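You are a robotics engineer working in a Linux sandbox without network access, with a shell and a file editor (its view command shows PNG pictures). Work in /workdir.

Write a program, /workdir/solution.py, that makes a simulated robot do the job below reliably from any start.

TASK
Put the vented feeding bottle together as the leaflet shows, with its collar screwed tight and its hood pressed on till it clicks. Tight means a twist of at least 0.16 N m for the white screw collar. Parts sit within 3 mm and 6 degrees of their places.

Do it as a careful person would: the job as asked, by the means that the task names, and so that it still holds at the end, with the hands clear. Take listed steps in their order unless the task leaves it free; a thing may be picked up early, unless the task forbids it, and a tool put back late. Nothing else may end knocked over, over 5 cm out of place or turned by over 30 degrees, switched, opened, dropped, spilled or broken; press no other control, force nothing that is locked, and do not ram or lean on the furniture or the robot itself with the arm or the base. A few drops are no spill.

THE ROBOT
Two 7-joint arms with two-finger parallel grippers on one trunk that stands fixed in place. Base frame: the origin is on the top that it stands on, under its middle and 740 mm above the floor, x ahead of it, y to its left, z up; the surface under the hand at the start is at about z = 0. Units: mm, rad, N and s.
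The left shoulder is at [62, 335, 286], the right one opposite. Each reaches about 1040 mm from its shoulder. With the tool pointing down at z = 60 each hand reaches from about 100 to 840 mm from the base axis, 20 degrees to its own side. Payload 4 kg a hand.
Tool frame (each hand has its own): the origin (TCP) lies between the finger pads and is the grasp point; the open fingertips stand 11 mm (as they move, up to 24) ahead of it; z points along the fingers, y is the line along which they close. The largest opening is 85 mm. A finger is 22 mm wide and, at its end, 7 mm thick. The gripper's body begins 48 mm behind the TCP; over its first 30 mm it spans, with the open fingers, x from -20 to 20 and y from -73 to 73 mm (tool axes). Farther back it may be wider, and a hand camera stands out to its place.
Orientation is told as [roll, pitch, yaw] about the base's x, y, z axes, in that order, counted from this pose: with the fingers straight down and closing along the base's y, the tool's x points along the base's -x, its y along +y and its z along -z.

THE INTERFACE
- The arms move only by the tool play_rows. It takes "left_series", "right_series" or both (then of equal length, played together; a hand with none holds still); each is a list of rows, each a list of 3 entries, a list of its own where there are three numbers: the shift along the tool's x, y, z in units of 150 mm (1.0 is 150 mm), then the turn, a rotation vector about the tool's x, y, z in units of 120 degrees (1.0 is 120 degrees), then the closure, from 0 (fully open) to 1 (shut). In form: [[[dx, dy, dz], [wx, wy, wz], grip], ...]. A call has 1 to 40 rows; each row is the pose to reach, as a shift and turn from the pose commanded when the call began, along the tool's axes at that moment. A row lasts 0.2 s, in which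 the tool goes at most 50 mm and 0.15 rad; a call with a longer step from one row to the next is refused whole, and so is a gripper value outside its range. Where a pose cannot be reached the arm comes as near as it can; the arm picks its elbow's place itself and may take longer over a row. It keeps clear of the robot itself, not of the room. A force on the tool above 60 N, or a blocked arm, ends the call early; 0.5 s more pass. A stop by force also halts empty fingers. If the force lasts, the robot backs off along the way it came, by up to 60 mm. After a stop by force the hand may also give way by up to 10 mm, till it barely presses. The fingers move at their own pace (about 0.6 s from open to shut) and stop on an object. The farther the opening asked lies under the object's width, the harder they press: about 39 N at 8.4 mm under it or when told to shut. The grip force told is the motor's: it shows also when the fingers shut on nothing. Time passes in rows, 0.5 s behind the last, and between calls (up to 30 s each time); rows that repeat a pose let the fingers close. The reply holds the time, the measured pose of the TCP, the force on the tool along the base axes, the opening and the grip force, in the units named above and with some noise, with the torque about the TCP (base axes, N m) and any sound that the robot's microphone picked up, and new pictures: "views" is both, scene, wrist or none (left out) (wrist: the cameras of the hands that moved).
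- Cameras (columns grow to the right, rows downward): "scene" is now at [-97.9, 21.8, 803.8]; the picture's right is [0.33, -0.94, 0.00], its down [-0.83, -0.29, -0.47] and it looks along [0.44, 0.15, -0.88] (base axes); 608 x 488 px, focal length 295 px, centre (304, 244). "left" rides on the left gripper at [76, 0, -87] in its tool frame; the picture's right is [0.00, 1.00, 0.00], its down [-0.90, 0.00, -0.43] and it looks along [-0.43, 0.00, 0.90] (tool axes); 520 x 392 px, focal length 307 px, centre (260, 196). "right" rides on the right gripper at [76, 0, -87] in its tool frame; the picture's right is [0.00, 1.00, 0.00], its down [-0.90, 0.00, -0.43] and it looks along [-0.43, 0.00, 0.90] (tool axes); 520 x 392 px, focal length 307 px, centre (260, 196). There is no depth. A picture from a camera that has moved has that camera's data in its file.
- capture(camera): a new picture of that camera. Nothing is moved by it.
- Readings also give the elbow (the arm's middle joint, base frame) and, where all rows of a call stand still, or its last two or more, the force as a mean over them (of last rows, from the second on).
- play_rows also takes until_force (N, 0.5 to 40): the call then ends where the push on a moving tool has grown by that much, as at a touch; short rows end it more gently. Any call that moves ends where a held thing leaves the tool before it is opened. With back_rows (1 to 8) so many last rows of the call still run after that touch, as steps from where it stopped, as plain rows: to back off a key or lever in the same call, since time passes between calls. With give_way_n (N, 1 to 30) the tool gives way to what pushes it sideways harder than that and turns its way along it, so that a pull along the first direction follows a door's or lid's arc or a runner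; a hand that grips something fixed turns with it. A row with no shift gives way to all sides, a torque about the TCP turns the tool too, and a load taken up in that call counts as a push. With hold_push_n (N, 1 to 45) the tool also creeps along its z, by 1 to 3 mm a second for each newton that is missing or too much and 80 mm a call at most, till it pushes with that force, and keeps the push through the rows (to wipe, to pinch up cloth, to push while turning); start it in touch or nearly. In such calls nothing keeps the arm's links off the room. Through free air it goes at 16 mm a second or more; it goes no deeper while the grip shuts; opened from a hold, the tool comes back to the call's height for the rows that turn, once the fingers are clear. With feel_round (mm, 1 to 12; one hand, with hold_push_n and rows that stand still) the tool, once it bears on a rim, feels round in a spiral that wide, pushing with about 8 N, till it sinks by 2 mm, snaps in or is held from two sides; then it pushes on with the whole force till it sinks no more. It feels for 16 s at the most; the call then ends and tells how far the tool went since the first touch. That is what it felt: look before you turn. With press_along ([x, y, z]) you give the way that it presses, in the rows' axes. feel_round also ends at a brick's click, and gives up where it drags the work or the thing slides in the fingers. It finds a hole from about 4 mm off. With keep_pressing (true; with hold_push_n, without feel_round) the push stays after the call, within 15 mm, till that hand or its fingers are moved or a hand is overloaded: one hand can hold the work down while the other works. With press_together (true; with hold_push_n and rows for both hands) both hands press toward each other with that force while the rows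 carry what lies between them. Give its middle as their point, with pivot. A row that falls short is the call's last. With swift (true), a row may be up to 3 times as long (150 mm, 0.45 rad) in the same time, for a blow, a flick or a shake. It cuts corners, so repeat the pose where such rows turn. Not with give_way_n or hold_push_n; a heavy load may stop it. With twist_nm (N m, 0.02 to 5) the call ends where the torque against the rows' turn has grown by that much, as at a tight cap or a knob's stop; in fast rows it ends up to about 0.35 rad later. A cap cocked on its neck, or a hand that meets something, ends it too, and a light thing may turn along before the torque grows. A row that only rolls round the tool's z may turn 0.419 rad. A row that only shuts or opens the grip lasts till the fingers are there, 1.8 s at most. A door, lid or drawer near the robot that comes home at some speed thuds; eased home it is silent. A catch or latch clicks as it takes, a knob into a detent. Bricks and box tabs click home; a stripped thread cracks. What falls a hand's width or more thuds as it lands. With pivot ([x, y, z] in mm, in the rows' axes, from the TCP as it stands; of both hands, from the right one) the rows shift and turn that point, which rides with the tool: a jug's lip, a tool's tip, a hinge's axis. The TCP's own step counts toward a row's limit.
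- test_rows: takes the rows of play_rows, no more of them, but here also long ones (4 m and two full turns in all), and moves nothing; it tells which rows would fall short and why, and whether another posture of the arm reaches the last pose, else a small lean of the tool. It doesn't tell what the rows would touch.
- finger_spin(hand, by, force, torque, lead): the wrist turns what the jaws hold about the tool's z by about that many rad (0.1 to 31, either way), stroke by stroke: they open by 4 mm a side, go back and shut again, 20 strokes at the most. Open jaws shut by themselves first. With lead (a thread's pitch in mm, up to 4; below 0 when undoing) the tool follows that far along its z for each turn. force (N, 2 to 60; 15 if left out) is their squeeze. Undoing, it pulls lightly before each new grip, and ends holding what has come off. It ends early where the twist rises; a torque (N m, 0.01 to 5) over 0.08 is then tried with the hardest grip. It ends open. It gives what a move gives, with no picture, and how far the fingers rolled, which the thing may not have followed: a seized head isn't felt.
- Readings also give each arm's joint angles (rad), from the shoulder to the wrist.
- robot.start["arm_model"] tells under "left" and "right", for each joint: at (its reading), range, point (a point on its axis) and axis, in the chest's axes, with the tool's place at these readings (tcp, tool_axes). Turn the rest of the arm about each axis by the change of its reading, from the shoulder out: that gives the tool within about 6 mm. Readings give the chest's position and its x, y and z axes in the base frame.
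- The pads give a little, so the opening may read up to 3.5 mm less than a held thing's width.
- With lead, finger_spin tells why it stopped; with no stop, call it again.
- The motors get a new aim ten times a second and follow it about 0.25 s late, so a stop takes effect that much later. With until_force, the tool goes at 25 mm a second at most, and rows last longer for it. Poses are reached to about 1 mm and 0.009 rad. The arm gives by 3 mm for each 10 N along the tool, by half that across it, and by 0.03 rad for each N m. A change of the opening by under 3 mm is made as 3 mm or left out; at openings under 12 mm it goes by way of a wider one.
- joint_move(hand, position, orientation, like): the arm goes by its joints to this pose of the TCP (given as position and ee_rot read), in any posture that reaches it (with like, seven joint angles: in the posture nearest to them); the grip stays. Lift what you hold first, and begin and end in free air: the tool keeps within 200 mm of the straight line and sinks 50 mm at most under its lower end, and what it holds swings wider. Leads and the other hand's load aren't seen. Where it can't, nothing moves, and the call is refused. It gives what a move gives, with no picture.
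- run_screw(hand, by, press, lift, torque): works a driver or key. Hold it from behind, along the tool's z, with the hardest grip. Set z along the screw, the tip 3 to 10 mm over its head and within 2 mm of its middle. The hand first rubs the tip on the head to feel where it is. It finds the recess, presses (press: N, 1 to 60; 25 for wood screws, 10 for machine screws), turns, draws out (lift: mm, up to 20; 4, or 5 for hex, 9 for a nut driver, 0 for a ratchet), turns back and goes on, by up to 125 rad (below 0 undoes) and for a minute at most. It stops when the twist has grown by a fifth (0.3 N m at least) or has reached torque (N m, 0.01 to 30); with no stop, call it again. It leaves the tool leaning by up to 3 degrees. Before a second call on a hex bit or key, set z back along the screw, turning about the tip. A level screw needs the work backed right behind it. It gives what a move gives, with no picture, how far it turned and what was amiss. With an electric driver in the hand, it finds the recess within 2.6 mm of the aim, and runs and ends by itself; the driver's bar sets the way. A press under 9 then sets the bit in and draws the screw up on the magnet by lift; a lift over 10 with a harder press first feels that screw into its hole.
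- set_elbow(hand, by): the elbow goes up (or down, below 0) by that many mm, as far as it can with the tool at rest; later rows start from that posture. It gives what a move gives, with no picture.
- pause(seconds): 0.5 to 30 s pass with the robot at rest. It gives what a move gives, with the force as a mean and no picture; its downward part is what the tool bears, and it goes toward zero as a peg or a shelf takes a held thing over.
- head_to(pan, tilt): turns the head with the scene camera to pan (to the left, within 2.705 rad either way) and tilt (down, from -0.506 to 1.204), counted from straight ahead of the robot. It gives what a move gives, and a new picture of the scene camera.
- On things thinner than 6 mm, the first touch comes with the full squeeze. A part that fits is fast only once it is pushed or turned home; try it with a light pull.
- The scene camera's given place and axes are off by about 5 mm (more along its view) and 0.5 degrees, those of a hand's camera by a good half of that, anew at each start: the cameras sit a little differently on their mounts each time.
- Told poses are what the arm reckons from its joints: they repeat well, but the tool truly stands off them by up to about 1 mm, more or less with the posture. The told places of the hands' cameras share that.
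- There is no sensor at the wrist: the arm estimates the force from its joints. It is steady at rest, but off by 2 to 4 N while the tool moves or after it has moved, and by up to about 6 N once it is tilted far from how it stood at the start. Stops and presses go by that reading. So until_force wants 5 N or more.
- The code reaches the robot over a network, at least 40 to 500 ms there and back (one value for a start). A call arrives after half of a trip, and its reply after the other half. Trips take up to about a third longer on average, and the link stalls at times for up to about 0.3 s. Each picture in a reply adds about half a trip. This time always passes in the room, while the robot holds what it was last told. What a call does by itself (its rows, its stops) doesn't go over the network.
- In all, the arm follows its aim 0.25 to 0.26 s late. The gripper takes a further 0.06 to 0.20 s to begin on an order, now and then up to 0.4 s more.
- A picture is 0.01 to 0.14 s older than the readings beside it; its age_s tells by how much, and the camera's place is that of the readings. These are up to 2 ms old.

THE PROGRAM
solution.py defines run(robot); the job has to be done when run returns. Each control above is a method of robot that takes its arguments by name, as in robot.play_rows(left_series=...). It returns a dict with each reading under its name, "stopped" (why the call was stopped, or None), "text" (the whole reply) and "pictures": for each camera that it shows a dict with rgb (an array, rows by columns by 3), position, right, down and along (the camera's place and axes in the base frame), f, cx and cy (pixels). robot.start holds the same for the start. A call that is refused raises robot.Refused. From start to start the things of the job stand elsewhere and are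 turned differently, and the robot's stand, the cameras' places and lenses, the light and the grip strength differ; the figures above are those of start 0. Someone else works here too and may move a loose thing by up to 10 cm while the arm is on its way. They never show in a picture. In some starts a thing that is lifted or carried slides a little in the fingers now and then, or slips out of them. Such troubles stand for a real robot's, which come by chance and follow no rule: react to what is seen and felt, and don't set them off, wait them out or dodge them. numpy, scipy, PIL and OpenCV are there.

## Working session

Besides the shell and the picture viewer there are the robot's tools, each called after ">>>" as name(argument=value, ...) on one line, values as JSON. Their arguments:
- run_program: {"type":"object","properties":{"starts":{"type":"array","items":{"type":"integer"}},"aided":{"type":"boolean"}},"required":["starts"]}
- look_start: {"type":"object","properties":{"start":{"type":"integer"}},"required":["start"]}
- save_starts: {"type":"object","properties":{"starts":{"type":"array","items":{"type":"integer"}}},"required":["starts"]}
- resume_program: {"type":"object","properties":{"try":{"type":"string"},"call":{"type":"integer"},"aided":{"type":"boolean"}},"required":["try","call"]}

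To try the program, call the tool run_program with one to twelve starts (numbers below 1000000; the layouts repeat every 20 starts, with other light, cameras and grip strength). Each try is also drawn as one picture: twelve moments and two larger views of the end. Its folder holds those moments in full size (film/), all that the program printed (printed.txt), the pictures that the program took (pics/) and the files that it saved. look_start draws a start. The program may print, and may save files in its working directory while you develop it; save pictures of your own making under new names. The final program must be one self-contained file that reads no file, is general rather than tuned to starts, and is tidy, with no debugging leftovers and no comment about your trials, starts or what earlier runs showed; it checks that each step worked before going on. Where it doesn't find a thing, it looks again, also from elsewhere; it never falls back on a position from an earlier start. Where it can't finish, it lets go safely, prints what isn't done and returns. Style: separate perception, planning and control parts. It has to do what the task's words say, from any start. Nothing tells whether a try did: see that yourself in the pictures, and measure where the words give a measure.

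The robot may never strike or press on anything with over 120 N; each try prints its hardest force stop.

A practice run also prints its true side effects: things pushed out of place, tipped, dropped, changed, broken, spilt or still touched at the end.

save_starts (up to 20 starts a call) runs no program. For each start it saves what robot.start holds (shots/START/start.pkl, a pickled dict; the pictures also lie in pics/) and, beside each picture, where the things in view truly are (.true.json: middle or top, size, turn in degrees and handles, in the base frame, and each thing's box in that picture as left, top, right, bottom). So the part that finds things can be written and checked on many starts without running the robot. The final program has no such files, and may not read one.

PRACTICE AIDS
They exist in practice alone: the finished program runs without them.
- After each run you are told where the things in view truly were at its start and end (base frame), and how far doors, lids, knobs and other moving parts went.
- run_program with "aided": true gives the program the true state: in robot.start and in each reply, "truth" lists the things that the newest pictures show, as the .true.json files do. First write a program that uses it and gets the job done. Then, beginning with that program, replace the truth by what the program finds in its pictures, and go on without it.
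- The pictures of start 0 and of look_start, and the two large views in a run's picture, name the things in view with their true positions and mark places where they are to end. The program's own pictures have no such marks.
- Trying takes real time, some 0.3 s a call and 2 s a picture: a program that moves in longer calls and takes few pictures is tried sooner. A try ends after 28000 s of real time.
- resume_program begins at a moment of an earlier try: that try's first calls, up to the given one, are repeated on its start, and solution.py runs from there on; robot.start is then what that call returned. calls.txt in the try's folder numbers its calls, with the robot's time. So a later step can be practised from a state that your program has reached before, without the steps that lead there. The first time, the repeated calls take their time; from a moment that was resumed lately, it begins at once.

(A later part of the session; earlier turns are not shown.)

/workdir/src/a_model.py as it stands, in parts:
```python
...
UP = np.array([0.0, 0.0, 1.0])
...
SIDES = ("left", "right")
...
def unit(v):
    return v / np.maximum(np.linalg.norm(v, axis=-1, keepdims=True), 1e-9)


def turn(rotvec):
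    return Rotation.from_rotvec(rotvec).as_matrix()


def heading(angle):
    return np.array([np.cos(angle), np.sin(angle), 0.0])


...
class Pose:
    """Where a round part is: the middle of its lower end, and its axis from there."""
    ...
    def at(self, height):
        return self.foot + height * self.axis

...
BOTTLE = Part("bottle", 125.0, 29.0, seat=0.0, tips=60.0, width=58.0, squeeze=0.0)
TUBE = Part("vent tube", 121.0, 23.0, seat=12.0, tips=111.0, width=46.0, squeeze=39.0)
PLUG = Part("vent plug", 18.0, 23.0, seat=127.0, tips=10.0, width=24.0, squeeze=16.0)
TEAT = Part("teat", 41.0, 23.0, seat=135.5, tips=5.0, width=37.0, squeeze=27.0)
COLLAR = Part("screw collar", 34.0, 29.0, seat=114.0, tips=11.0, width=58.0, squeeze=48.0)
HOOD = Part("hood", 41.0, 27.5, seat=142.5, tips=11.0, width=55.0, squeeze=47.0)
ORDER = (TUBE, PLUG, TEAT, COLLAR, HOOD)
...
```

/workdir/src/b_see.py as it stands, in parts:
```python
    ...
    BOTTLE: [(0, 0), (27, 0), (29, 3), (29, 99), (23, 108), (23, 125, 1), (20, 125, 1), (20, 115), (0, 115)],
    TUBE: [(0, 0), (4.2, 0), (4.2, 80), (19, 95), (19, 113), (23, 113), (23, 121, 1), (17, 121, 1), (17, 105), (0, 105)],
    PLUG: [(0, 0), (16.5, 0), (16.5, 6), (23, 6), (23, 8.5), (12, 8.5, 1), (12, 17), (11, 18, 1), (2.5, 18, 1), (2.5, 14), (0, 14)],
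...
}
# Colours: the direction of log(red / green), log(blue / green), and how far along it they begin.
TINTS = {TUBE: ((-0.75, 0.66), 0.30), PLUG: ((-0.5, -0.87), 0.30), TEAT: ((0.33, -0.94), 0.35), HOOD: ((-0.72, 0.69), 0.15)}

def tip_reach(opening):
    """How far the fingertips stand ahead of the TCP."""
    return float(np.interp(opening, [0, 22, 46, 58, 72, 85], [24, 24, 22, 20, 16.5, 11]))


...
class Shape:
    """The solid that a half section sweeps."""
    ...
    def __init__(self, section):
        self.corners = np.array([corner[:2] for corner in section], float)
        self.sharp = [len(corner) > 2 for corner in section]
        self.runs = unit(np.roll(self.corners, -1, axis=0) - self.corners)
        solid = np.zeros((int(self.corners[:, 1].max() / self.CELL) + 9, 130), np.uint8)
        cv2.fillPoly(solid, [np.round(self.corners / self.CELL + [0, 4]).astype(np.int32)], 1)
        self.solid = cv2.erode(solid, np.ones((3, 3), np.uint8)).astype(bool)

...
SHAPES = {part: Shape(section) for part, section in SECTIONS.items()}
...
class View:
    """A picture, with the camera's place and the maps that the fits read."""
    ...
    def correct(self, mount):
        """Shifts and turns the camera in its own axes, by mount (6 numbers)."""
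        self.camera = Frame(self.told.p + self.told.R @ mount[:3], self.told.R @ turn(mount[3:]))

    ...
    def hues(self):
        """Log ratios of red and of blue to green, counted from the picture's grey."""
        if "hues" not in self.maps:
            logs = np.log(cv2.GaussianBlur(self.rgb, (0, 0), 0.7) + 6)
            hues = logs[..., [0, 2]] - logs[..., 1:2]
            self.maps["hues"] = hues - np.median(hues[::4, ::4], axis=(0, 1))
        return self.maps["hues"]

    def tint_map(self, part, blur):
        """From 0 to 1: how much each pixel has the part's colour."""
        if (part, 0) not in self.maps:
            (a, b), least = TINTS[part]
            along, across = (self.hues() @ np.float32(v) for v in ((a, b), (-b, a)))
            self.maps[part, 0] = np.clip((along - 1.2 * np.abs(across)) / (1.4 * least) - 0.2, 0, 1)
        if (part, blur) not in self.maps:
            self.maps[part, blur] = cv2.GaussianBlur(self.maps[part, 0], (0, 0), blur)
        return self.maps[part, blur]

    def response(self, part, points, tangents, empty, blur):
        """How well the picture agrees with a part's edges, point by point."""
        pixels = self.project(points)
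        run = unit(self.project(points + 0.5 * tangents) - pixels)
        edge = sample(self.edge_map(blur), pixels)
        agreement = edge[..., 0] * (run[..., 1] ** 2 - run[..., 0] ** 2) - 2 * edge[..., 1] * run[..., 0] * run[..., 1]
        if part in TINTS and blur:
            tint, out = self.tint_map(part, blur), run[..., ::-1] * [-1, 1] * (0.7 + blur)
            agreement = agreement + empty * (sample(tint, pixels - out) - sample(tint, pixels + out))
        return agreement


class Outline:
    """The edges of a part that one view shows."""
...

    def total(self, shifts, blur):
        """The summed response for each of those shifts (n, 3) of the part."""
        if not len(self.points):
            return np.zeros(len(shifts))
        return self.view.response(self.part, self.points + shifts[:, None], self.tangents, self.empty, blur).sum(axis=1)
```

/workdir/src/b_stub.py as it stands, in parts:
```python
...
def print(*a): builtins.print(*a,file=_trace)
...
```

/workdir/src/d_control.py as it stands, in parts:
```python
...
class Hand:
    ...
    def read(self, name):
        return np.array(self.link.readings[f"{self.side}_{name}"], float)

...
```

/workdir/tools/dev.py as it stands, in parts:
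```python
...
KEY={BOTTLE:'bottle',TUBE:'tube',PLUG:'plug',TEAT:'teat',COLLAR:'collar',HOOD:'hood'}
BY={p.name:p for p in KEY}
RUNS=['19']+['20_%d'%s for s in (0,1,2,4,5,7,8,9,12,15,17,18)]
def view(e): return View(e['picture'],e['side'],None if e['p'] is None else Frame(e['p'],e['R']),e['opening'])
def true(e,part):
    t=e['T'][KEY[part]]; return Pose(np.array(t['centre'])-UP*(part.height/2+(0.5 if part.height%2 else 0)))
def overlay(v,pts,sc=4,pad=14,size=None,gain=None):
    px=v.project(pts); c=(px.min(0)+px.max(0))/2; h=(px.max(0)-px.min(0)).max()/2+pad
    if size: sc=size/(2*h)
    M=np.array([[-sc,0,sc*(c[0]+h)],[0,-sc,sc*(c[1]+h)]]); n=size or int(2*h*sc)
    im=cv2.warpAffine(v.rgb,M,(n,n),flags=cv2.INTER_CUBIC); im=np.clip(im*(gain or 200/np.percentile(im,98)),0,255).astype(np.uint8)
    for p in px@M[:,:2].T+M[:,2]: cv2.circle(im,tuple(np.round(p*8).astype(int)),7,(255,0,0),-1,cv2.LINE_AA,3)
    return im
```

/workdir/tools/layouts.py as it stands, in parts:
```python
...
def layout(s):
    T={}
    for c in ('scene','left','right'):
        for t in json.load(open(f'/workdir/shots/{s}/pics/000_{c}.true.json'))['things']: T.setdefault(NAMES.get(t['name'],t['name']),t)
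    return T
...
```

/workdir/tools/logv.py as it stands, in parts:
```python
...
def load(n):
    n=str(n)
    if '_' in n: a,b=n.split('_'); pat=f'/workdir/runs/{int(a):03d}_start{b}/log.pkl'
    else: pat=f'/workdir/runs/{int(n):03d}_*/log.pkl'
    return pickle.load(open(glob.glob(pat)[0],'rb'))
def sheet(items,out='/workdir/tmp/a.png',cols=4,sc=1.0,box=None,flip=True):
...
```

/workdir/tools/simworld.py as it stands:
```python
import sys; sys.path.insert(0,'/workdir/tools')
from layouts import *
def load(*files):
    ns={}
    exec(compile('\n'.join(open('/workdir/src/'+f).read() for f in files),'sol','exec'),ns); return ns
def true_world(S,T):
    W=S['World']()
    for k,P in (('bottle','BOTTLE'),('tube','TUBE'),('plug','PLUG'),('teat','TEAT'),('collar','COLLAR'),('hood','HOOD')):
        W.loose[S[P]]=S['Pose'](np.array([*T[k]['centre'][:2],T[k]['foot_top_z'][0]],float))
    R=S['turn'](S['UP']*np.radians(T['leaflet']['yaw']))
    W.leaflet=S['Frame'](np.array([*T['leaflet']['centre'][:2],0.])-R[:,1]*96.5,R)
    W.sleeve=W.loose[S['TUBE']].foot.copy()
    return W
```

```bash
cd /workdir; python - <<'E'
s=open('src/b_see.py').read()
i=s.index('# Colours:'); j=s.index('def tip_reach')
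s=s[:i]+'''# Colours, as angle (degrees) and length of (log(red / green), log(blue / green)).
TINTS = {TUBE: (142, 0.50), PLUG: (236, 0.58), TEAT: (290, 0.49), HOOD: (133, 0.30)}


'''+s[j:]
s=s.replace('''            (a, b), least = TINTS[part]
            along, across = (self.hues() @ np.float32(v) for v in ((a, b), (-b, a)))
            self.maps[part, 0] = np.clip((along - 1.2 * np.abs(across)) / (1.4 * least) - 0.2, 0, 1)
''','''            angle, length = TINTS[part]
            along, across = (self.hues() @ np.float32(heading(np.radians(angle + a))[:2]) for a in (0, 90))
            self.maps[part, 0] = np.clip((along - 1.2 * np.abs(across)) / (0.75 * length) - 0.15, 0, 1)
''')
s=s.replace("        if part in TINTS and blur:\n","        if part in TINTS:\n")
i=s.index('    def total(self')
s=s[:i]+'''    def total(self, points, blur):
        """The summed response with its points at those places (..., n, 3)."""
        return self.view.response(self.part, points, self.tangents, self.empty, blur).sum(axis=-1)


@dataclass(frozen=True, eq=False)
class Freedom:
    """A way in which a fit may move a thing: a shift, or a turn about its pivot."""
    direction: np.ndarray
    spread: float           # how far it is expected to be off
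    reach: float = 0.0      # how far the first, coarse search goes
    turns: bool = False


@dataclass(frozen=True, eq=False)
class Fit:
    poses: list
    score: float            # the mean response of the edges that show
    share: float            # the share of the edges that show

    @property
    def pose(self):
        return self.poses[0]


def level_freedoms(reach, height_spread=None):
    freedoms = [Freedom(np.eye(3)[k], reach, reach) for k in (0, 1)]
    return freedoms + ([Freedom(UP, height_spread)] if height_spread else [])


def fit(views, members, freedoms, others=(), squash=1.0):
    """Moves the members [(part, pose)] as one thing to where the views show them best."""
    parts, poses = zip(*members)
    pivot = poses[0].at(parts[0].tips)
    pixel = min(np.linalg.norm(view.camera.p - pivot) / view.focal for view in views)
    scales = np.array([pixel / 25 if f.turns else pixel for f in freedoms])
    spreads = np.array([f.spread for f in freedoms])
    twists = np.array([np.roll(np.r_[f.direction, 0, 0, 0], 3 * f.turns) for f in freedoms])
    amounts, moved = np.zeros(len(freedoms)), list(poses)
    for blur in (2.5, 1.2, 0.0):
        hiding = [(part, pose) for part, pose in zip(parts, moved) if part is not BOTTLE]
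        outlines = [Outline(view, part, pose, [h for h in hiding if h[0] is not part] + list(others),
                            max(1.2, 2.5 * pixel), squash) for view in views for part, pose in zip(parts, moved)]
        share = float(np.mean([outline.share for outline in outlines]))
        outlines = [outline for outline in outlines if len(outline.points)]
        count = sum(len(outline.points) for outline in outlines)
        if count < 12:
            return Fit(list(poses), 0.0, share)
        centre = pivot + (amounts @ twists)[:3]
        flows = [twists[:, None, :3] + np.cross(twists[:, None, 3:], o.points - centre) for o in outlines]

        def score(steps):
            return sum(o.total(o.points + np.tensordot(steps * scales, flow, 1), blur)
                       for o, flow in zip(outlines, flows)) / count

        def cost(steps):
            return 0.03 * np.log1p((((amounts + steps * scales) / spreads) ** 2).sum(axis=-1)) - score(steps)

        steps = np.zeros(len(freedoms))
        if blur > 2:
            counts = [int(f.reach / scale / 2.5) for f, scale in zip(freedoms, scales)]
            grid = np.stack(np.meshgrid(*[2.5 * np.arange(-n, n + 1) for n in counts]), -1).reshape(-1, len(counts))
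            steps = grid[np.argmin(np.concatenate([cost(chunk) for chunk in np.array_split(grid, len(grid) // 500 + 1)]))]
        simplex = steps + np.vstack([np.zeros(len(steps)), np.eye(len(steps)) * (0.6 + blur / 2)])
        steps = minimize(cost, steps, method="Nelder-Mead", options=dict(initial_simplex=simplex, xatol=0.04, fatol=1e-3)).x
        best = float(score(steps))
        amounts = amounts + steps * scales
        twist = amounts @ twists
        swing = turn(twist[3:])
        moved = [Pose(pivot + twist[:3] + swing @ (pose.foot - pivot), swing @ pose.axis) for pose in poses]
    return Fit(moved, best, share)
'''
open('src/b_see.py','w').write(s)
E
cat > tmp/c1.py <<'E'
import sys,pickle; sys.path.insert(0,'tools')
from dev import *
from scipy.optimize import least_squares
# per-view 3-dof fits of standing parts, then one mount per run and hand from the truth
def sightings(r):
    out=[]
    for i,e in enumerate(load(r)):
        if e['tag'] in('pick','swivel') and KEY[BY[e['part']]] in e['now']:
            part=BY[e['part']]; p0=true(e,part)
            if p0.foot[2]>50: continue
            v=view(e); ray=unit(p0.at(part.height*.8)-v.camera.p); a=unit(np.cross(ray,v.camera.R[:,0])); b=np.cross(ray,a)
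            f=fit([v],[(part,p0)],[Freedom(a,5,7),Freedom(b,5,7),Freedom(ray,4)])
            out.append(dict(i=i,side=e['side'],part=part.name,true=p0.foot,got=f.pose.foot,score=f.score,share=f.share,p=v.told.p,R=v.told.R,h=part.height*(.95 if part is TUBE else .6)))
    return out
def job(r):
    O=sightings(r); M={}
    for side in SIDES:
        o=[x for x in O if x['side']==side]
        if not o: continue
        def res(m,raw=False):
            R=[]
            for x in o:
                c=(x['got']+UP*x['h']-x['p'])@x['R']; w=x['p']+x['R']@(m[:3]+turn(m[3:])@c); d=w-x['true']-UP*x['h']; ray=unit(x['R']@c); al=d@ray
                R.append(np.r_[d-al*ray,al] if raw else np.r_[(d-al*ray)/.5,al/2])
            return np.array(R) if raw else np.r_[np.concatenate(R),m[:3]/3,m[3:]/.005]
        m=least_squares(res,np.zeros(6),loss='soft_l1',x_scale=[1,1,1,.003,.003,.003]).x; M[side]=m
        for x,d in zip(o,res(m,True)): x['res']=d
    return O,M
if __name__=='__main__':
    from multiprocessing import Pool
    R=dict(zip(RUNS,Pool(2).map(job,RUNS))); pickle.dump(R,open('tmp/mounts.pkl','wb'))
    for r,(O,M) in R.items(): print(r,{s:np.r_[m[:3],np.degrees(m[3:])] for s,m in M.items()})
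    for part in ORDER:
        o=[x for O,M in R.values() for x in O if x['part']==part.name]; d=np.array([x['res'] for x in o])
        print(part.name,len(o),'lat rms',np.sqrt((d[:,:3]**2).sum(1).mean()),'max',np.linalg.norm(d[:,:3],axis=1).max(),'depth',d[:,3].mean(),d[:,3].std(),'score',np.percentile([x['score'] for x in o],[0,10,50,100]))
E
time OMP_NUM_THREADS=1 OPENBLAS_NUM_THREADS=1 python tmp/c1.py
```

```text
19 {'left': array([ 0.14, -2.57, -1.36, -0.06,  0.13,  0.04]), 'right': array([ 2.24, -1.18,  5.15, -0.02,  0.11,  0.02])}
20_0 {'left': array([-0.03,  1.37, -2.53, -0.11, -0.  , -0.  ]), 'right': array([0.2 , 0.82, 0.65, 0.35, 0.23, 0.08])}
20_1 {'right': array([ 2.65,  1.2 ,  1.7 ,  0.14, -0.08,  0.16])}
20_2 {'left': array([ 1.08,  0.87,  0.95, -0.07, -0.13, -0.08]), 'right': array([-2.11,  1.81,  3.71, -0.07,  0.1 ,  0.08])}
20_4 {'left': array([ 3.28, -2.45, -2.62, -0.1 ,  0.1 ,  0.02]), 'right': array([ 0.54,  2.12, -0.72,  0.28, -0.16, -0.07])}
20_5 {'left': array([ 0.03, -1.55, -7.98, -0.12,  0.03,  0.01]), 'right': array([ 0.07,  3.06,  0.86,  0.2 , -0.2 , -0.07])}
20_7 {'right': array([ 0.07,  0.19,  4.32, -0.19,  0.08,  0.12])}
20_8 {'left': array([ 2.42, -4.38, -3.06,  0.28, -0.11, -0.08]), 'right': array([-1.45,  3.1 ,  1.96,  0.13,  0.1 ,  0.07])}
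20_9 {'left': array([-2.82, -0.99, -7.03, -0.06,  0.11,  0.07]), 'right': array([-0.82,  0.97, -1.08,  0.12, -0.03, -0.  ])}
20_12 {'left': array([-2.4 ,  4.23, -0.91,  0.13,  0.3 ,  0.11]), 'right': array([ 1.25,  4.  ,  4.63, -0.16,  0.13,  0.04])}
20_15 {'right': array([ 4.04, -2.89,  0.44, -0.21, -0.03, -0.05])}
20_17 {'right': array([-3.4 ,  1.93, -1.71,  0.12, -0.18, -0.06])}
20_18 {'right': array([-1.33,  0.01,  1.48,  0.09,  0.2 ,  0.1 ])}
vent tube 63 lat rms 0.645231182797545 max 2.149980791369606 depth -0.5988311798154848 0.9380669581895579 score [0.57 0.64 0.9  1.06]
vent plug 48 lat rms 0.6183447889665924 max 1.5632858774392868 depth -0.5653440255113032 1.6038962214230454 score [0.   0.64 0.8  0.91]
teat 45 lat rms 0.6729818300401085 max 1.4498568099947362 depth -0.9495621803836862 1.1548289439601536 score [0.78 0.85 0.89 1.  ]
screw collar 43 lat rms 0.5820125756585957 max 1.2348571255458756 depth 0.5741926419129486 1.6260570205048006 score [0.47 0.49 0.61 0.69]
hood 43 lat rms 0.6299228971041536 max 1.8614243410532432 depth 3.206810558433845 2.4819424316318273 score [0.69 0.74 0.82 0.96]
real	0m8.593s
user	0m14.753s
sys	0m1.285s
```

```bash
cd /workdir; cat > tmp/c2.py <<'E'
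import sys,pickle,json; sys.path.insert(0,'tools')
from dev import *
from PIL import Image
R=pickle.load(open('tmp/mounts.pkl','rb'))
FORM={
 TUBE:(dict(rs=4.2,z1=80,rc=19,z2=95,z3=113,R=23,H=121,ri=17),lambda p:[(0,0),(p['rs'],0),(p['rs'],p['z1']),(p['rc'],p['z2']),(p['rc'],p['z3']),(p['R'],p['z3']),(p['R'],p['H'],1),(p['ri'],p['H'],1),(p['ri'],105),(0,105)]),
 PLUG:(dict(z0=6,z1=8.5,R=23,rb=12,z2=17,rt=11,H=18,rh=2.5),lambda p:[(0,0),(16.5,0),(16.5,p['z0']),(p['R'],p['z0']),(p['R'],p['z1']),(p['rb'],p['z1'],1),(p['rb'],p['z2']),(p['rt'],p['H'],1),(p['rh'],p['H'],1),(p['rh'],14),(0,14)]),
 TEAT:(dict(R=23,z0=2.5,rd=18.5,z1=13,r2=16,z2=20,rn=6,z3=28,z4=37,rt=3.5,H=41),lambda p:[(0,0),(p['R'],0),(p['R'],p['z0']),(p['rd'],p['z0'],1),(p['rd'],p['z1']),(p['r2'],p['z2']),(p['rn'],p['z3']),(p['rn'],p['z4']),(p['rt'],p['H']),(0,p['H'])]),
 COLLAR:(dict(rb=25,R=28,z1=26,rt=24.5,H=34,ri=19.3,zi=24),lambda p:[(p['rb'],0,1),(p['R'],0),(p['R'],p['z1'],1),(p['rt'],p['z1']),(p['rt'],p['H'],1),(p['ri'],p['H'],1),(p['ri'],p['zi']),(p['rb'],p['zi'])]),
 HOOD:(dict(R=27.5,R1=27.5,z1=26,r2=24.5,z2=35,rt=18,H=41),lambda p:[(0,0),(p['R'],0),(p['R1'],p['z1']),(p['r2'],p['z2']),(p['rt'],p['H']),(0,p['H'])]),
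}
def lateral(v,part,pose,depth=False):
    ray=unit(pose.at(part.height*.8)-v.camera.p); a=unit(np.cross(ray,v.camera.R[:,0])); b=np.cross(ray,a)
    return fit([v],[(part,pose)],[Freedom(a,5,4+4*depth),Freedom(b,5,4+4*depth)]+[Freedom(ray,4)]*depth).pose
def job(name):
    part=BY[name]; V=[]
    for r,(O,M) in R.items():
        L=load(r)
        for x in [x for x in O if x['part']==name and x['score']>.3][-2:]:
            v=view(L[x['i']]); v.correct(M[x['side']]); V.append([v,Pose(x['true']),False])
    T=layout(7)
    for n in {TEAT:(4,8),HOOD:(8,11),COLLAR:(4,8,11),PLUG:(22,26),TUBE:()}[part]:
        j=json.load(open(f'runs/005_start7/pics/{n:03d}_right.json')); j['rgb']=np.array(Image.open(f'runs/005_start7/pics/{n:03d}_right.png').convert('RGB'))
        v=View(j,'right',None,85); v.correct(R['20_7'][1]['right']); t=T[KEY[part]]
        V+=[[v,Pose(np.array([*t['centre'][:2],4.])),False]]*2
    p,form=FORM[part]
    def total(p):
        SHAPES[part]=Shape(form(p)); s=0
        for v,pose,_ in V:
            o=Outline(v,part,pose,spacing=1.5); s+=o.total(o.points,0.5)/max(len(o.points),1)
        return s/len(V)
    for step in (1,.5,.5,.25,.25):
        total(p)
        for x in V: x[1]=lateral(x[0],part,x[1])
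        best=total(p)
        for k in p:
            for d in (step,-step):
                ok=False
                for _ in range(3):
                    q=dict(p); q[k]+=d*(1 if k[0] in'zH' else .5); s=total(q)
                    if s>best+3e-4: best,p,ok=s,q,True
                    else: break
                if ok: break
    total(p); print(name,p,best,flush=True)
    return [(name,overlay(v,Outline(v,part,pose,spacing=2.5).points,size=370)) for v,pose,_ in (V[0],V[5],V[12],V[-3],V[-1])]
from multiprocessing import Pool
sheet(sum(Pool(2).map(job,[p.name for p in ORDER],1),[]),cols=5)
E
time OMP_NUM_THREADS=1 OPENBLAS_NUM_THREADS=1 python tmp/c2.py
```

```text
vent plug {'z0': 6, 'z1': 8.5, 'R': 23, 'rb': 11.875, 'z2': 17.25, 'rt': 12.0, 'H': 17.5, 'rh': 2.625} 0.9308768501630842
vent tube {'rs': 3.45, 'z1': 78.75, 'rc': 19.875, 'z2': 94.5, 'z3': 112, 'R': 23, 'H': 121, 'ri': 17.25} 0.8899585872882951
teat {'R': 23, 'z0': 3.0, 'rd': 18.375, 'z1': 13, 'r2': 15.75, 'z2': 20.25, 'rn': 6.125, 'z3': 30, 'z4': 37, 'rt': 4.0, 'H': 41} 1.059530208349113
screw collar {'rb': 24.875, 'R': 28.875, 'z1': 26.75, 'rt': 24.0, 'H': 34, 'ri': 18.8, 'zi': 24.75} 0.6113858415255267
hood {'R': 26.375, 'R1': 26.875, 'z1': 23.25, 'r2': 24.0, 'z2': 34.75, 'rt': 17.75, 'H': 41} 0.9418949834342711
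real	0m31.932s
user	0m57.178s
sys	0m1.347s
```

View /workdir/tmp/a.png

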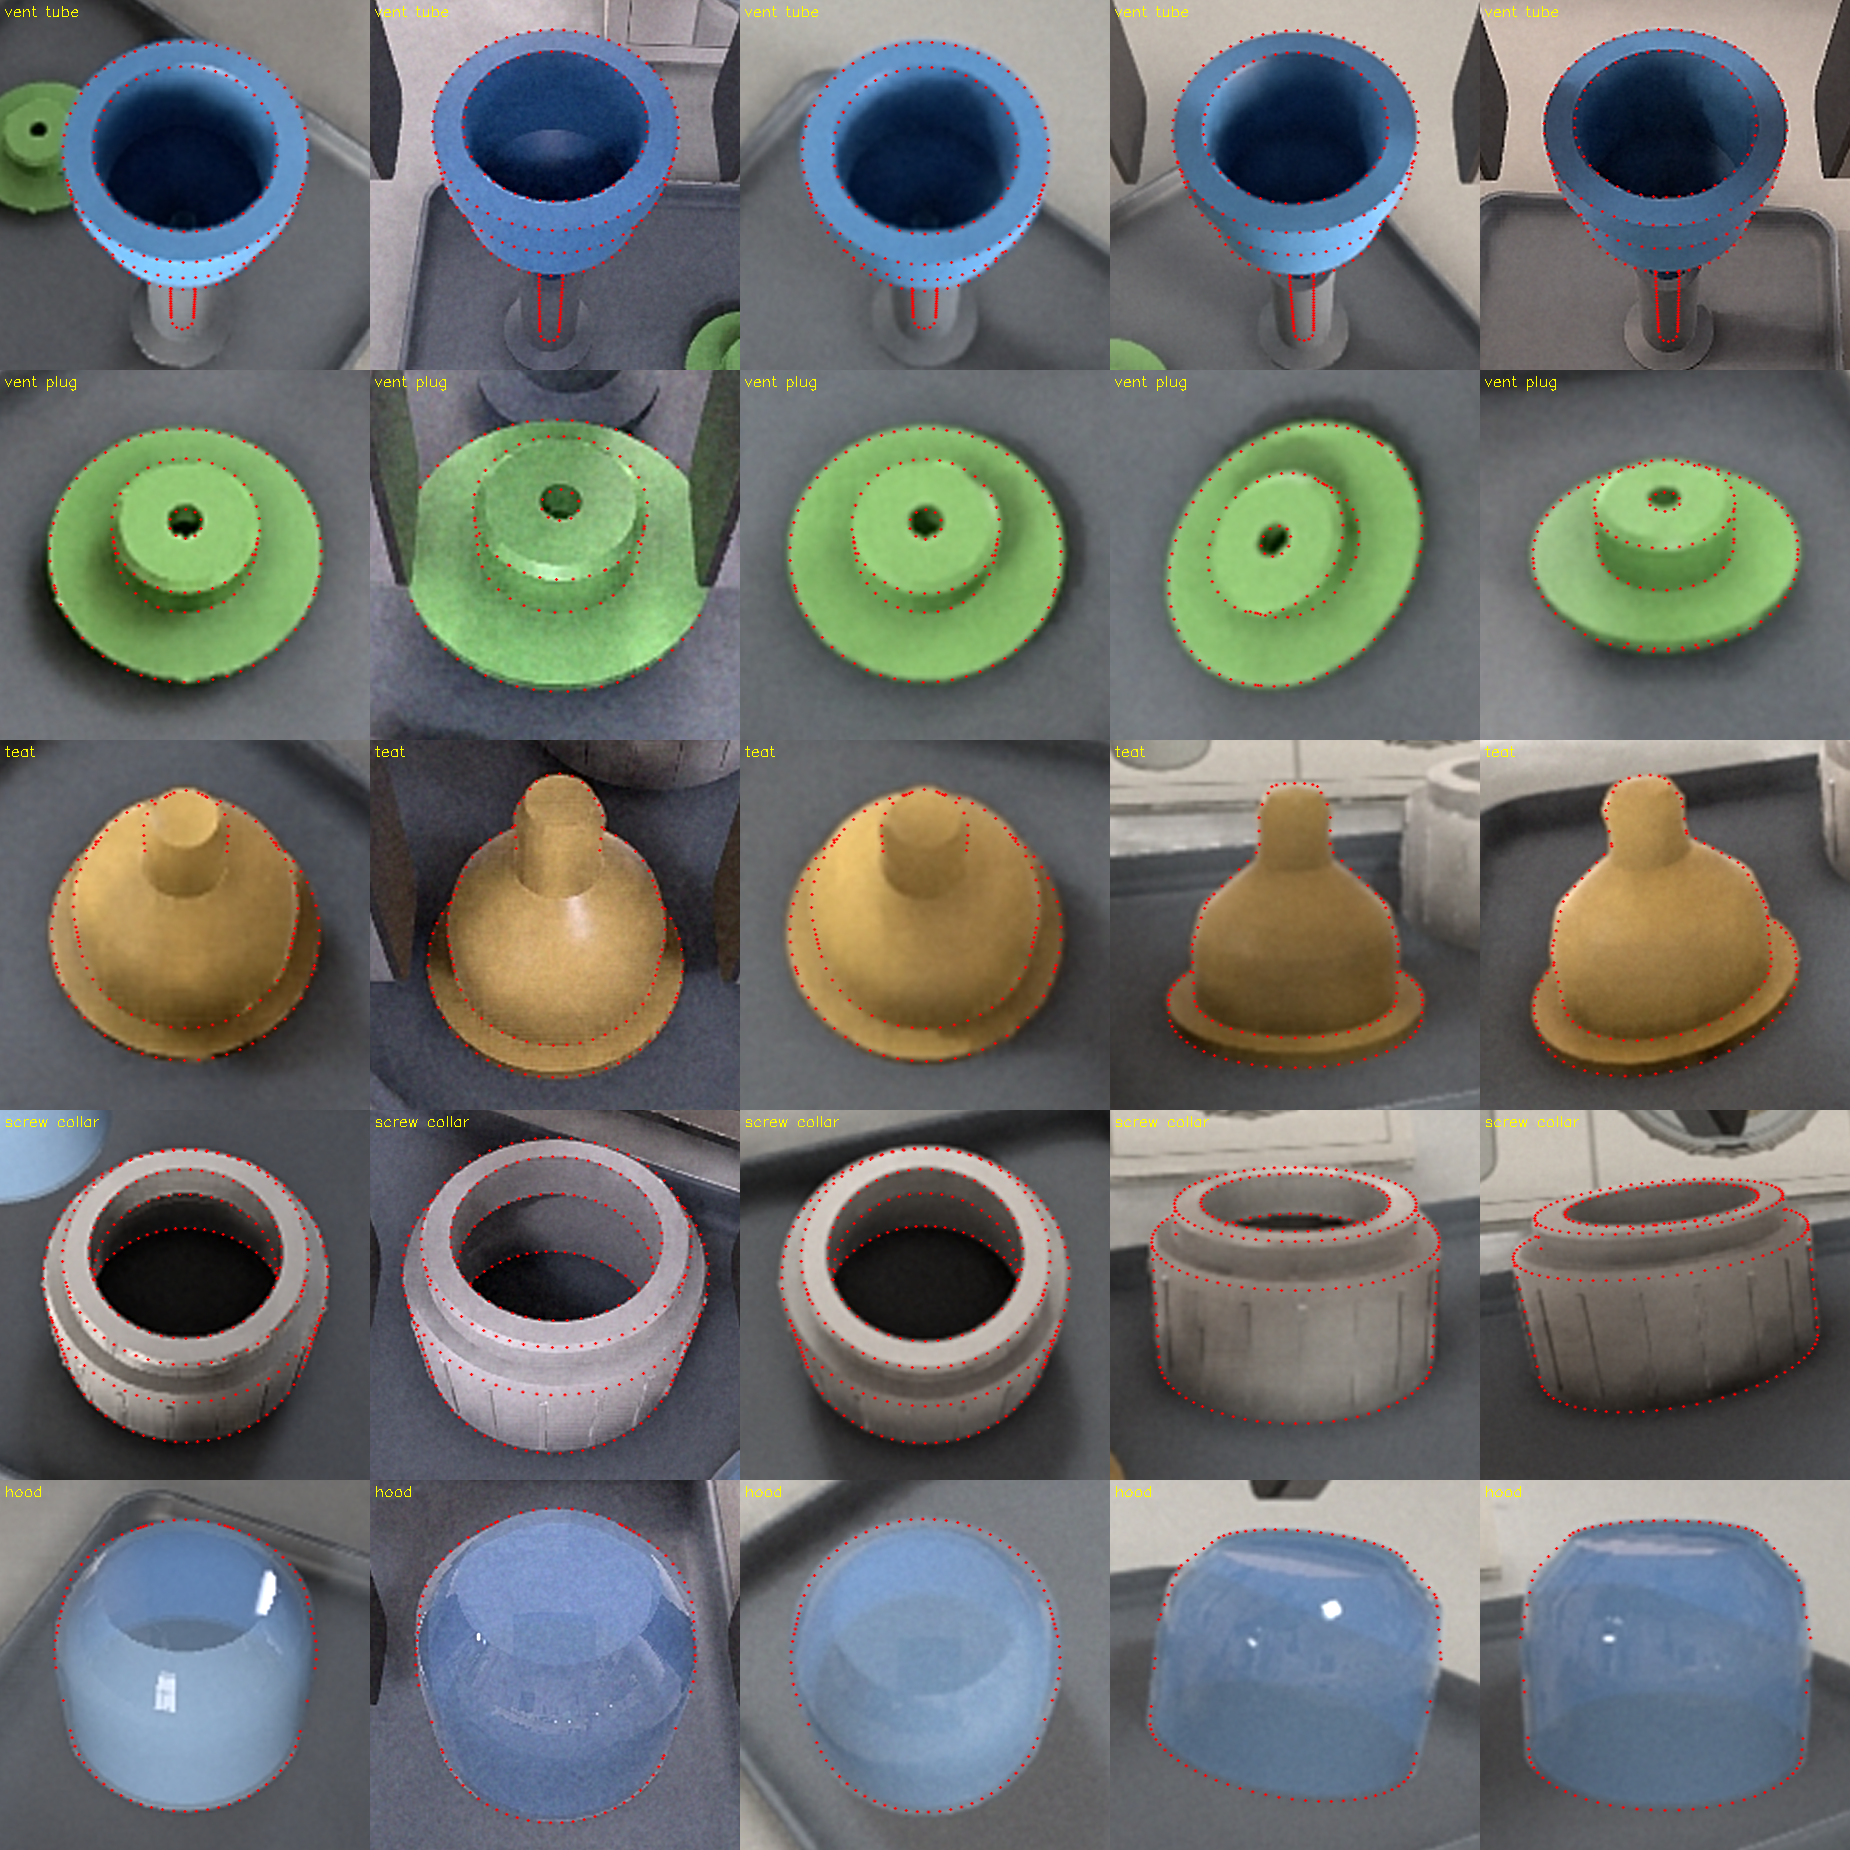

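```bash
cd /workdir; python - <<'E'
s=open('src/b_see.py').read()
i=s.index('    TUBE: [(0, 0)'); j=s.index('}\n# Colours')
s=s[:i]+'''    TUBE: [(0, 0), (4, 0), (4, 79), (19.7, 94.5), (19.7, 112.5), (23, 112.5), (23, 121, 1), (17.2, 121, 1),
           (17.2, 105), (0, 105)],
    PLUG: [(0, 0), (16.5, 0), (16.5, 6), (23, 6), (23, 8.5), (12, 8.5, 1), (12, 17.4, 1), (2.6, 17.6, 1), (2.6, 14), (0, 14)],
    TEAT: [(0, 0), (23, 0), (23, 3), (18.4, 3, 1), (18.4, 13), (15.8, 20.2), (6.1, 29, 1), (6.1, 37.5), (4.2, 41), (0, 41)],
    COLLAR: [(24.9, 0, 1), (28.8, 0), (28.8, 26.7, 1), (24, 26.7), (24, 34, 1), (18.8, 34, 1), (18.8, 24.8), (24.9, 24.8)],
    HOOD: [(0, 0), (27, 0), (27, 24), (24, 34.7), (17.8, 41, 1), (0, 41)],
'''+s[j:]
s=s.replace("cv2.erode(solid, np.ones((3, 3), np.uint8))","cv2.erode(solid, np.ones((5, 5), np.uint8))")
open('src/b_see.py','w').write(s)
E
cat > tmp/c3.py <<'E'
import sys,pickle,json; sys.path.insert(0,'tools')
from dev import *
R=pickle.load(open('tmp/mounts.pkl','rb'))
def job(r):
    O,M=R[r]; L=load(r); out=[]; ims=[]; fitted=[]; cur=None
    for i,e in enumerate(L):
        if e['tag']=='held': cur=BY[e['part']]; fitted=list(ORDER[:ORDER.index(cur)])
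        if e['tag'] not in('held','stack','over','seated') or e['side'] not in M: continue
        v=view(e); v.correct(M[e['side']]); held=true(e,cur); F=v.frame
        if e['tag']!='seated':
            if np.linalg.norm(held.at(cur.tips)-F.p)>40: continue
            g=Pose(held.foot+F.R@[2,0,-2.])
            f=fit([v],[(cur,g)],[Freedom(F.R[:,0],4,8),Freedom(F.R[:,2],4,8),Freedom(F.R[:,1],1),Freedom(F.R[:,1],.07,.1,True)],squash=min(1,v.opening/37) if cur is TEAT else 1)
            d=f.pose.at(cur.height/2)-held.at(cur.height/2); hx=unit(F.R[:,0]*[1,1,0])
            out.append(('held '+cur.name,r,i,np.r_[d@hx,d@F.R[:,1],d[2],np.degrees(f.pose.axis@hx),f.score,f.share]))
            if e['tag']=='stack' and r=='20_2': ims.append((cur.name,overlay(v,Outline(v,cur,f.pose,spacing=2.5,squash=min(1,v.opening/37) if cur is TEAT else 1).points,size=370)))
        if e['tag'] in('stack','seated') and r not in('20_4','20_5','20_15'):
            b=true(e,BOTTLE); mem=[p for p in fitted+([cur] if e['tag']=='seated' else [])]
            members=[(p,Pose(np.r_[b.foot[:2]+[2,-3],true(e,p).foot[2] if p is not PLUG or TEAT not in mem else 127])) for p in mem[::-1][:2]] or [(BOTTLE,Pose(b.foot+[2,-3,0]))]
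            f=fit([v],members,level_freedoms(8,2 if e['tag']=='seated' else None),others=[(cur,held)] if e['tag']=='stack' else [])
            t=true(e,members[0][0]); d=f.pose.foot-t.foot; hx=unit(F.R[:,0]*[1,1,0])
            out.append((e['tag']+' '+members[0][0].name,r,i,np.r_[d@hx,d@F.R[:,1],d[2],0,f.score,f.share]))
            if r=='20_2' or not mem and len(ims)<1 and r in('19','20_0','20_1','20_7','20_9'): ims.append((e['tag'],overlay(v,np.concatenate([Outline(v,m[0],p,[(a[0],q) for a,q in zip(members,f.poses) if a is not m],spacing=2.5).points for m,p in zip(members,f.poses)]),size=370)))
    return out,ims
from multiprocessing import Pool
res=Pool(2).map(job,RUNS,1); O=sum([x[0] for x in res],[]); sheet(sum([x[1] for x in res],[]),cols=5)
for k in sorted({o[0] for o in O}):
    d=np.array([o[3] for o in O if o[0]==k]); w=[o for o in O if o[0]==k][np.argmax(np.abs(d[:,:2]).max(1))]
    print(k.ljust(20),len(d),'mean',d.mean(0),'sd',d.std(0)[:4],'minscore %.2f'%d[:,4].min(),'worst',w[1],w[2],w[3][:4])
E
export OMP_NUM_THREADS=1 OPENBLAS_NUM_THREADS=1; python tmp/c1.py | tail -5; python tmp/c3.py
```

```text
vent tube 63 lat rms 0.6148869592574724 max 2.20628779428708 depth -0.10380983699616035 0.888938574204699 score [0.61 0.69 0.92 1.05]
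vent plug 48 lat rms 0.5891396543261034 max 1.6339855720772816 depth -0.44551561700668324 1.395763381966095 score [0.   0.74 0.85 0.97]
teat 45 lat rms 0.6367792376449045 max 1.3327466210170222 depth -0.47798464731112006 1.0524467384883427 score [0.77 0.79 0.84 0.94]
screw collar 43 lat rms 0.5110957517321802 max 1.008230592930902 depth -0.351606340373908 0.9666590945050566 score [0.54 0.56 0.69 0.79]
hood 43 lat rms 0.6940369090802252 max 2.012522048159899 depth 1.2185363475749915 1.424020473104384 score [0.52 0.6  0.65 0.84]
held hood            39 mean [-0.85 -0.03 -1.23 -1.31  0.75  0.98] sd [0.73 0.57 0.78 1.2 ] minscore 0.48 worst 20_8 53 [-2.69 -0.15 -2.78 -1.59]
held screw collar    39 mean [ 0.01 -0.13 -0.36  0.31  0.49  0.98] sd [0.6  0.34 0.73 0.64] minscore 0.43 worst 20_9 36 [-1.42  0.21 -1.6   0.92]
held teat            33 mean [ 0.62 -0.13  0.97  1.65  0.75  0.81] sd [1.17 0.43 1.44 1.11] minscore 0.66 worst 20_12 32 [ 2.29 -0.7   2.57  3.06]
held vent plug       39 mean [-0.59  0.07 -1.36 -0.19  0.73  0.7 ] sd [0.86 0.43 1.13 0.52] minscore 0.67 worst 20_9 20 [-2.42 -0.17 -2.32 -0.45]
held vent tube       36 mean [ 0.53 -0.09  0.22 -0.55  0.82  0.97] sd [0.57 0.64 1.03 0.45] minscore 0.77 worst 20_17 13 [ 0.01 -1.63 -0.52 -0.53]
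seated hood          10 mean [-0.83  0.15 -1.07  0.    0.62  0.64] sd [0.31 0.43 0.51 0.  ] minscore 0.55 worst 20_8 55 [-1.28  0.15 -1.67  0.  ]
seated screw collar  10 mean [ 0.04 -0.19  0.28  0.    0.56  0.67] sd [0.74 0.64 0.46 0.  ] minscore 0.52 worst 20_7 42 [-1.25  0.33  0.09  0.  ]
seated teat          10 mean [-0.22 -0.23 -0.03  0.    0.86  0.63] sd [0.59 0.45 0.45 0.  ] minscore 0.81 worst 20_17 35 [-1.27 -0.98 -0.2   0.  ]
seated vent plug     10 mean [-0.49 -0.06 -0.71  0.    0.76  0.8 ] sd [0.61 0.44 0.35 0.  ] minscore 0.73 worst 20_9 24 [-1.75 -0.61 -1.36  0.  ]
seated vent tube     10 mean [-0.29 -0.17 -0.25  0.    0.84  1.  ] sd [0.49 0.38 0.47 0.  ] minscore 0.75 worst 20_17 16 [-1.35 -0.74 -0.8   0.  ]
stack bottle         10 mean [-0.17 -0.26  0.    0.    0.44  1.  ] sd [0.66 0.49 0.   0.  ] minscore 0.34 worst 20_2 13 [ 0.83 -1.31  0.    0.  ]
stack screw collar   10 mean [ 0.44 -0.07  0.    0.    0.56  0.71] sd [0.59 0.64 0.   0.  ] minscore 0.50 worst 20_0 52 [ 1.39 -0.33  0.    0.  ]
stack teat           10 mean [-0.41 -0.04  0.    0.    0.81  0.65] sd [0.64 0.38 0.   0.  ] minscore 0.75 worst 20_9 37 [-2.   -0.46  0.    0.  ]
stack vent plug      10 mean [-0.23 -0.25  0.    0.    0.88  0.67] sd [0.47 0.29 0.   0.  ] minscore 0.81 worst 20_9 29 [-1.11 -0.03  0.    0.  ]
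stack vent tube      10 mean [-0.39 -0.13  0.    0.    1.01  1.  ] sd [0.31 0.4  0.   0.  ] minscore 0.96 worst 20_9 21 [-1.   -0.54  0.    0.  ]
```

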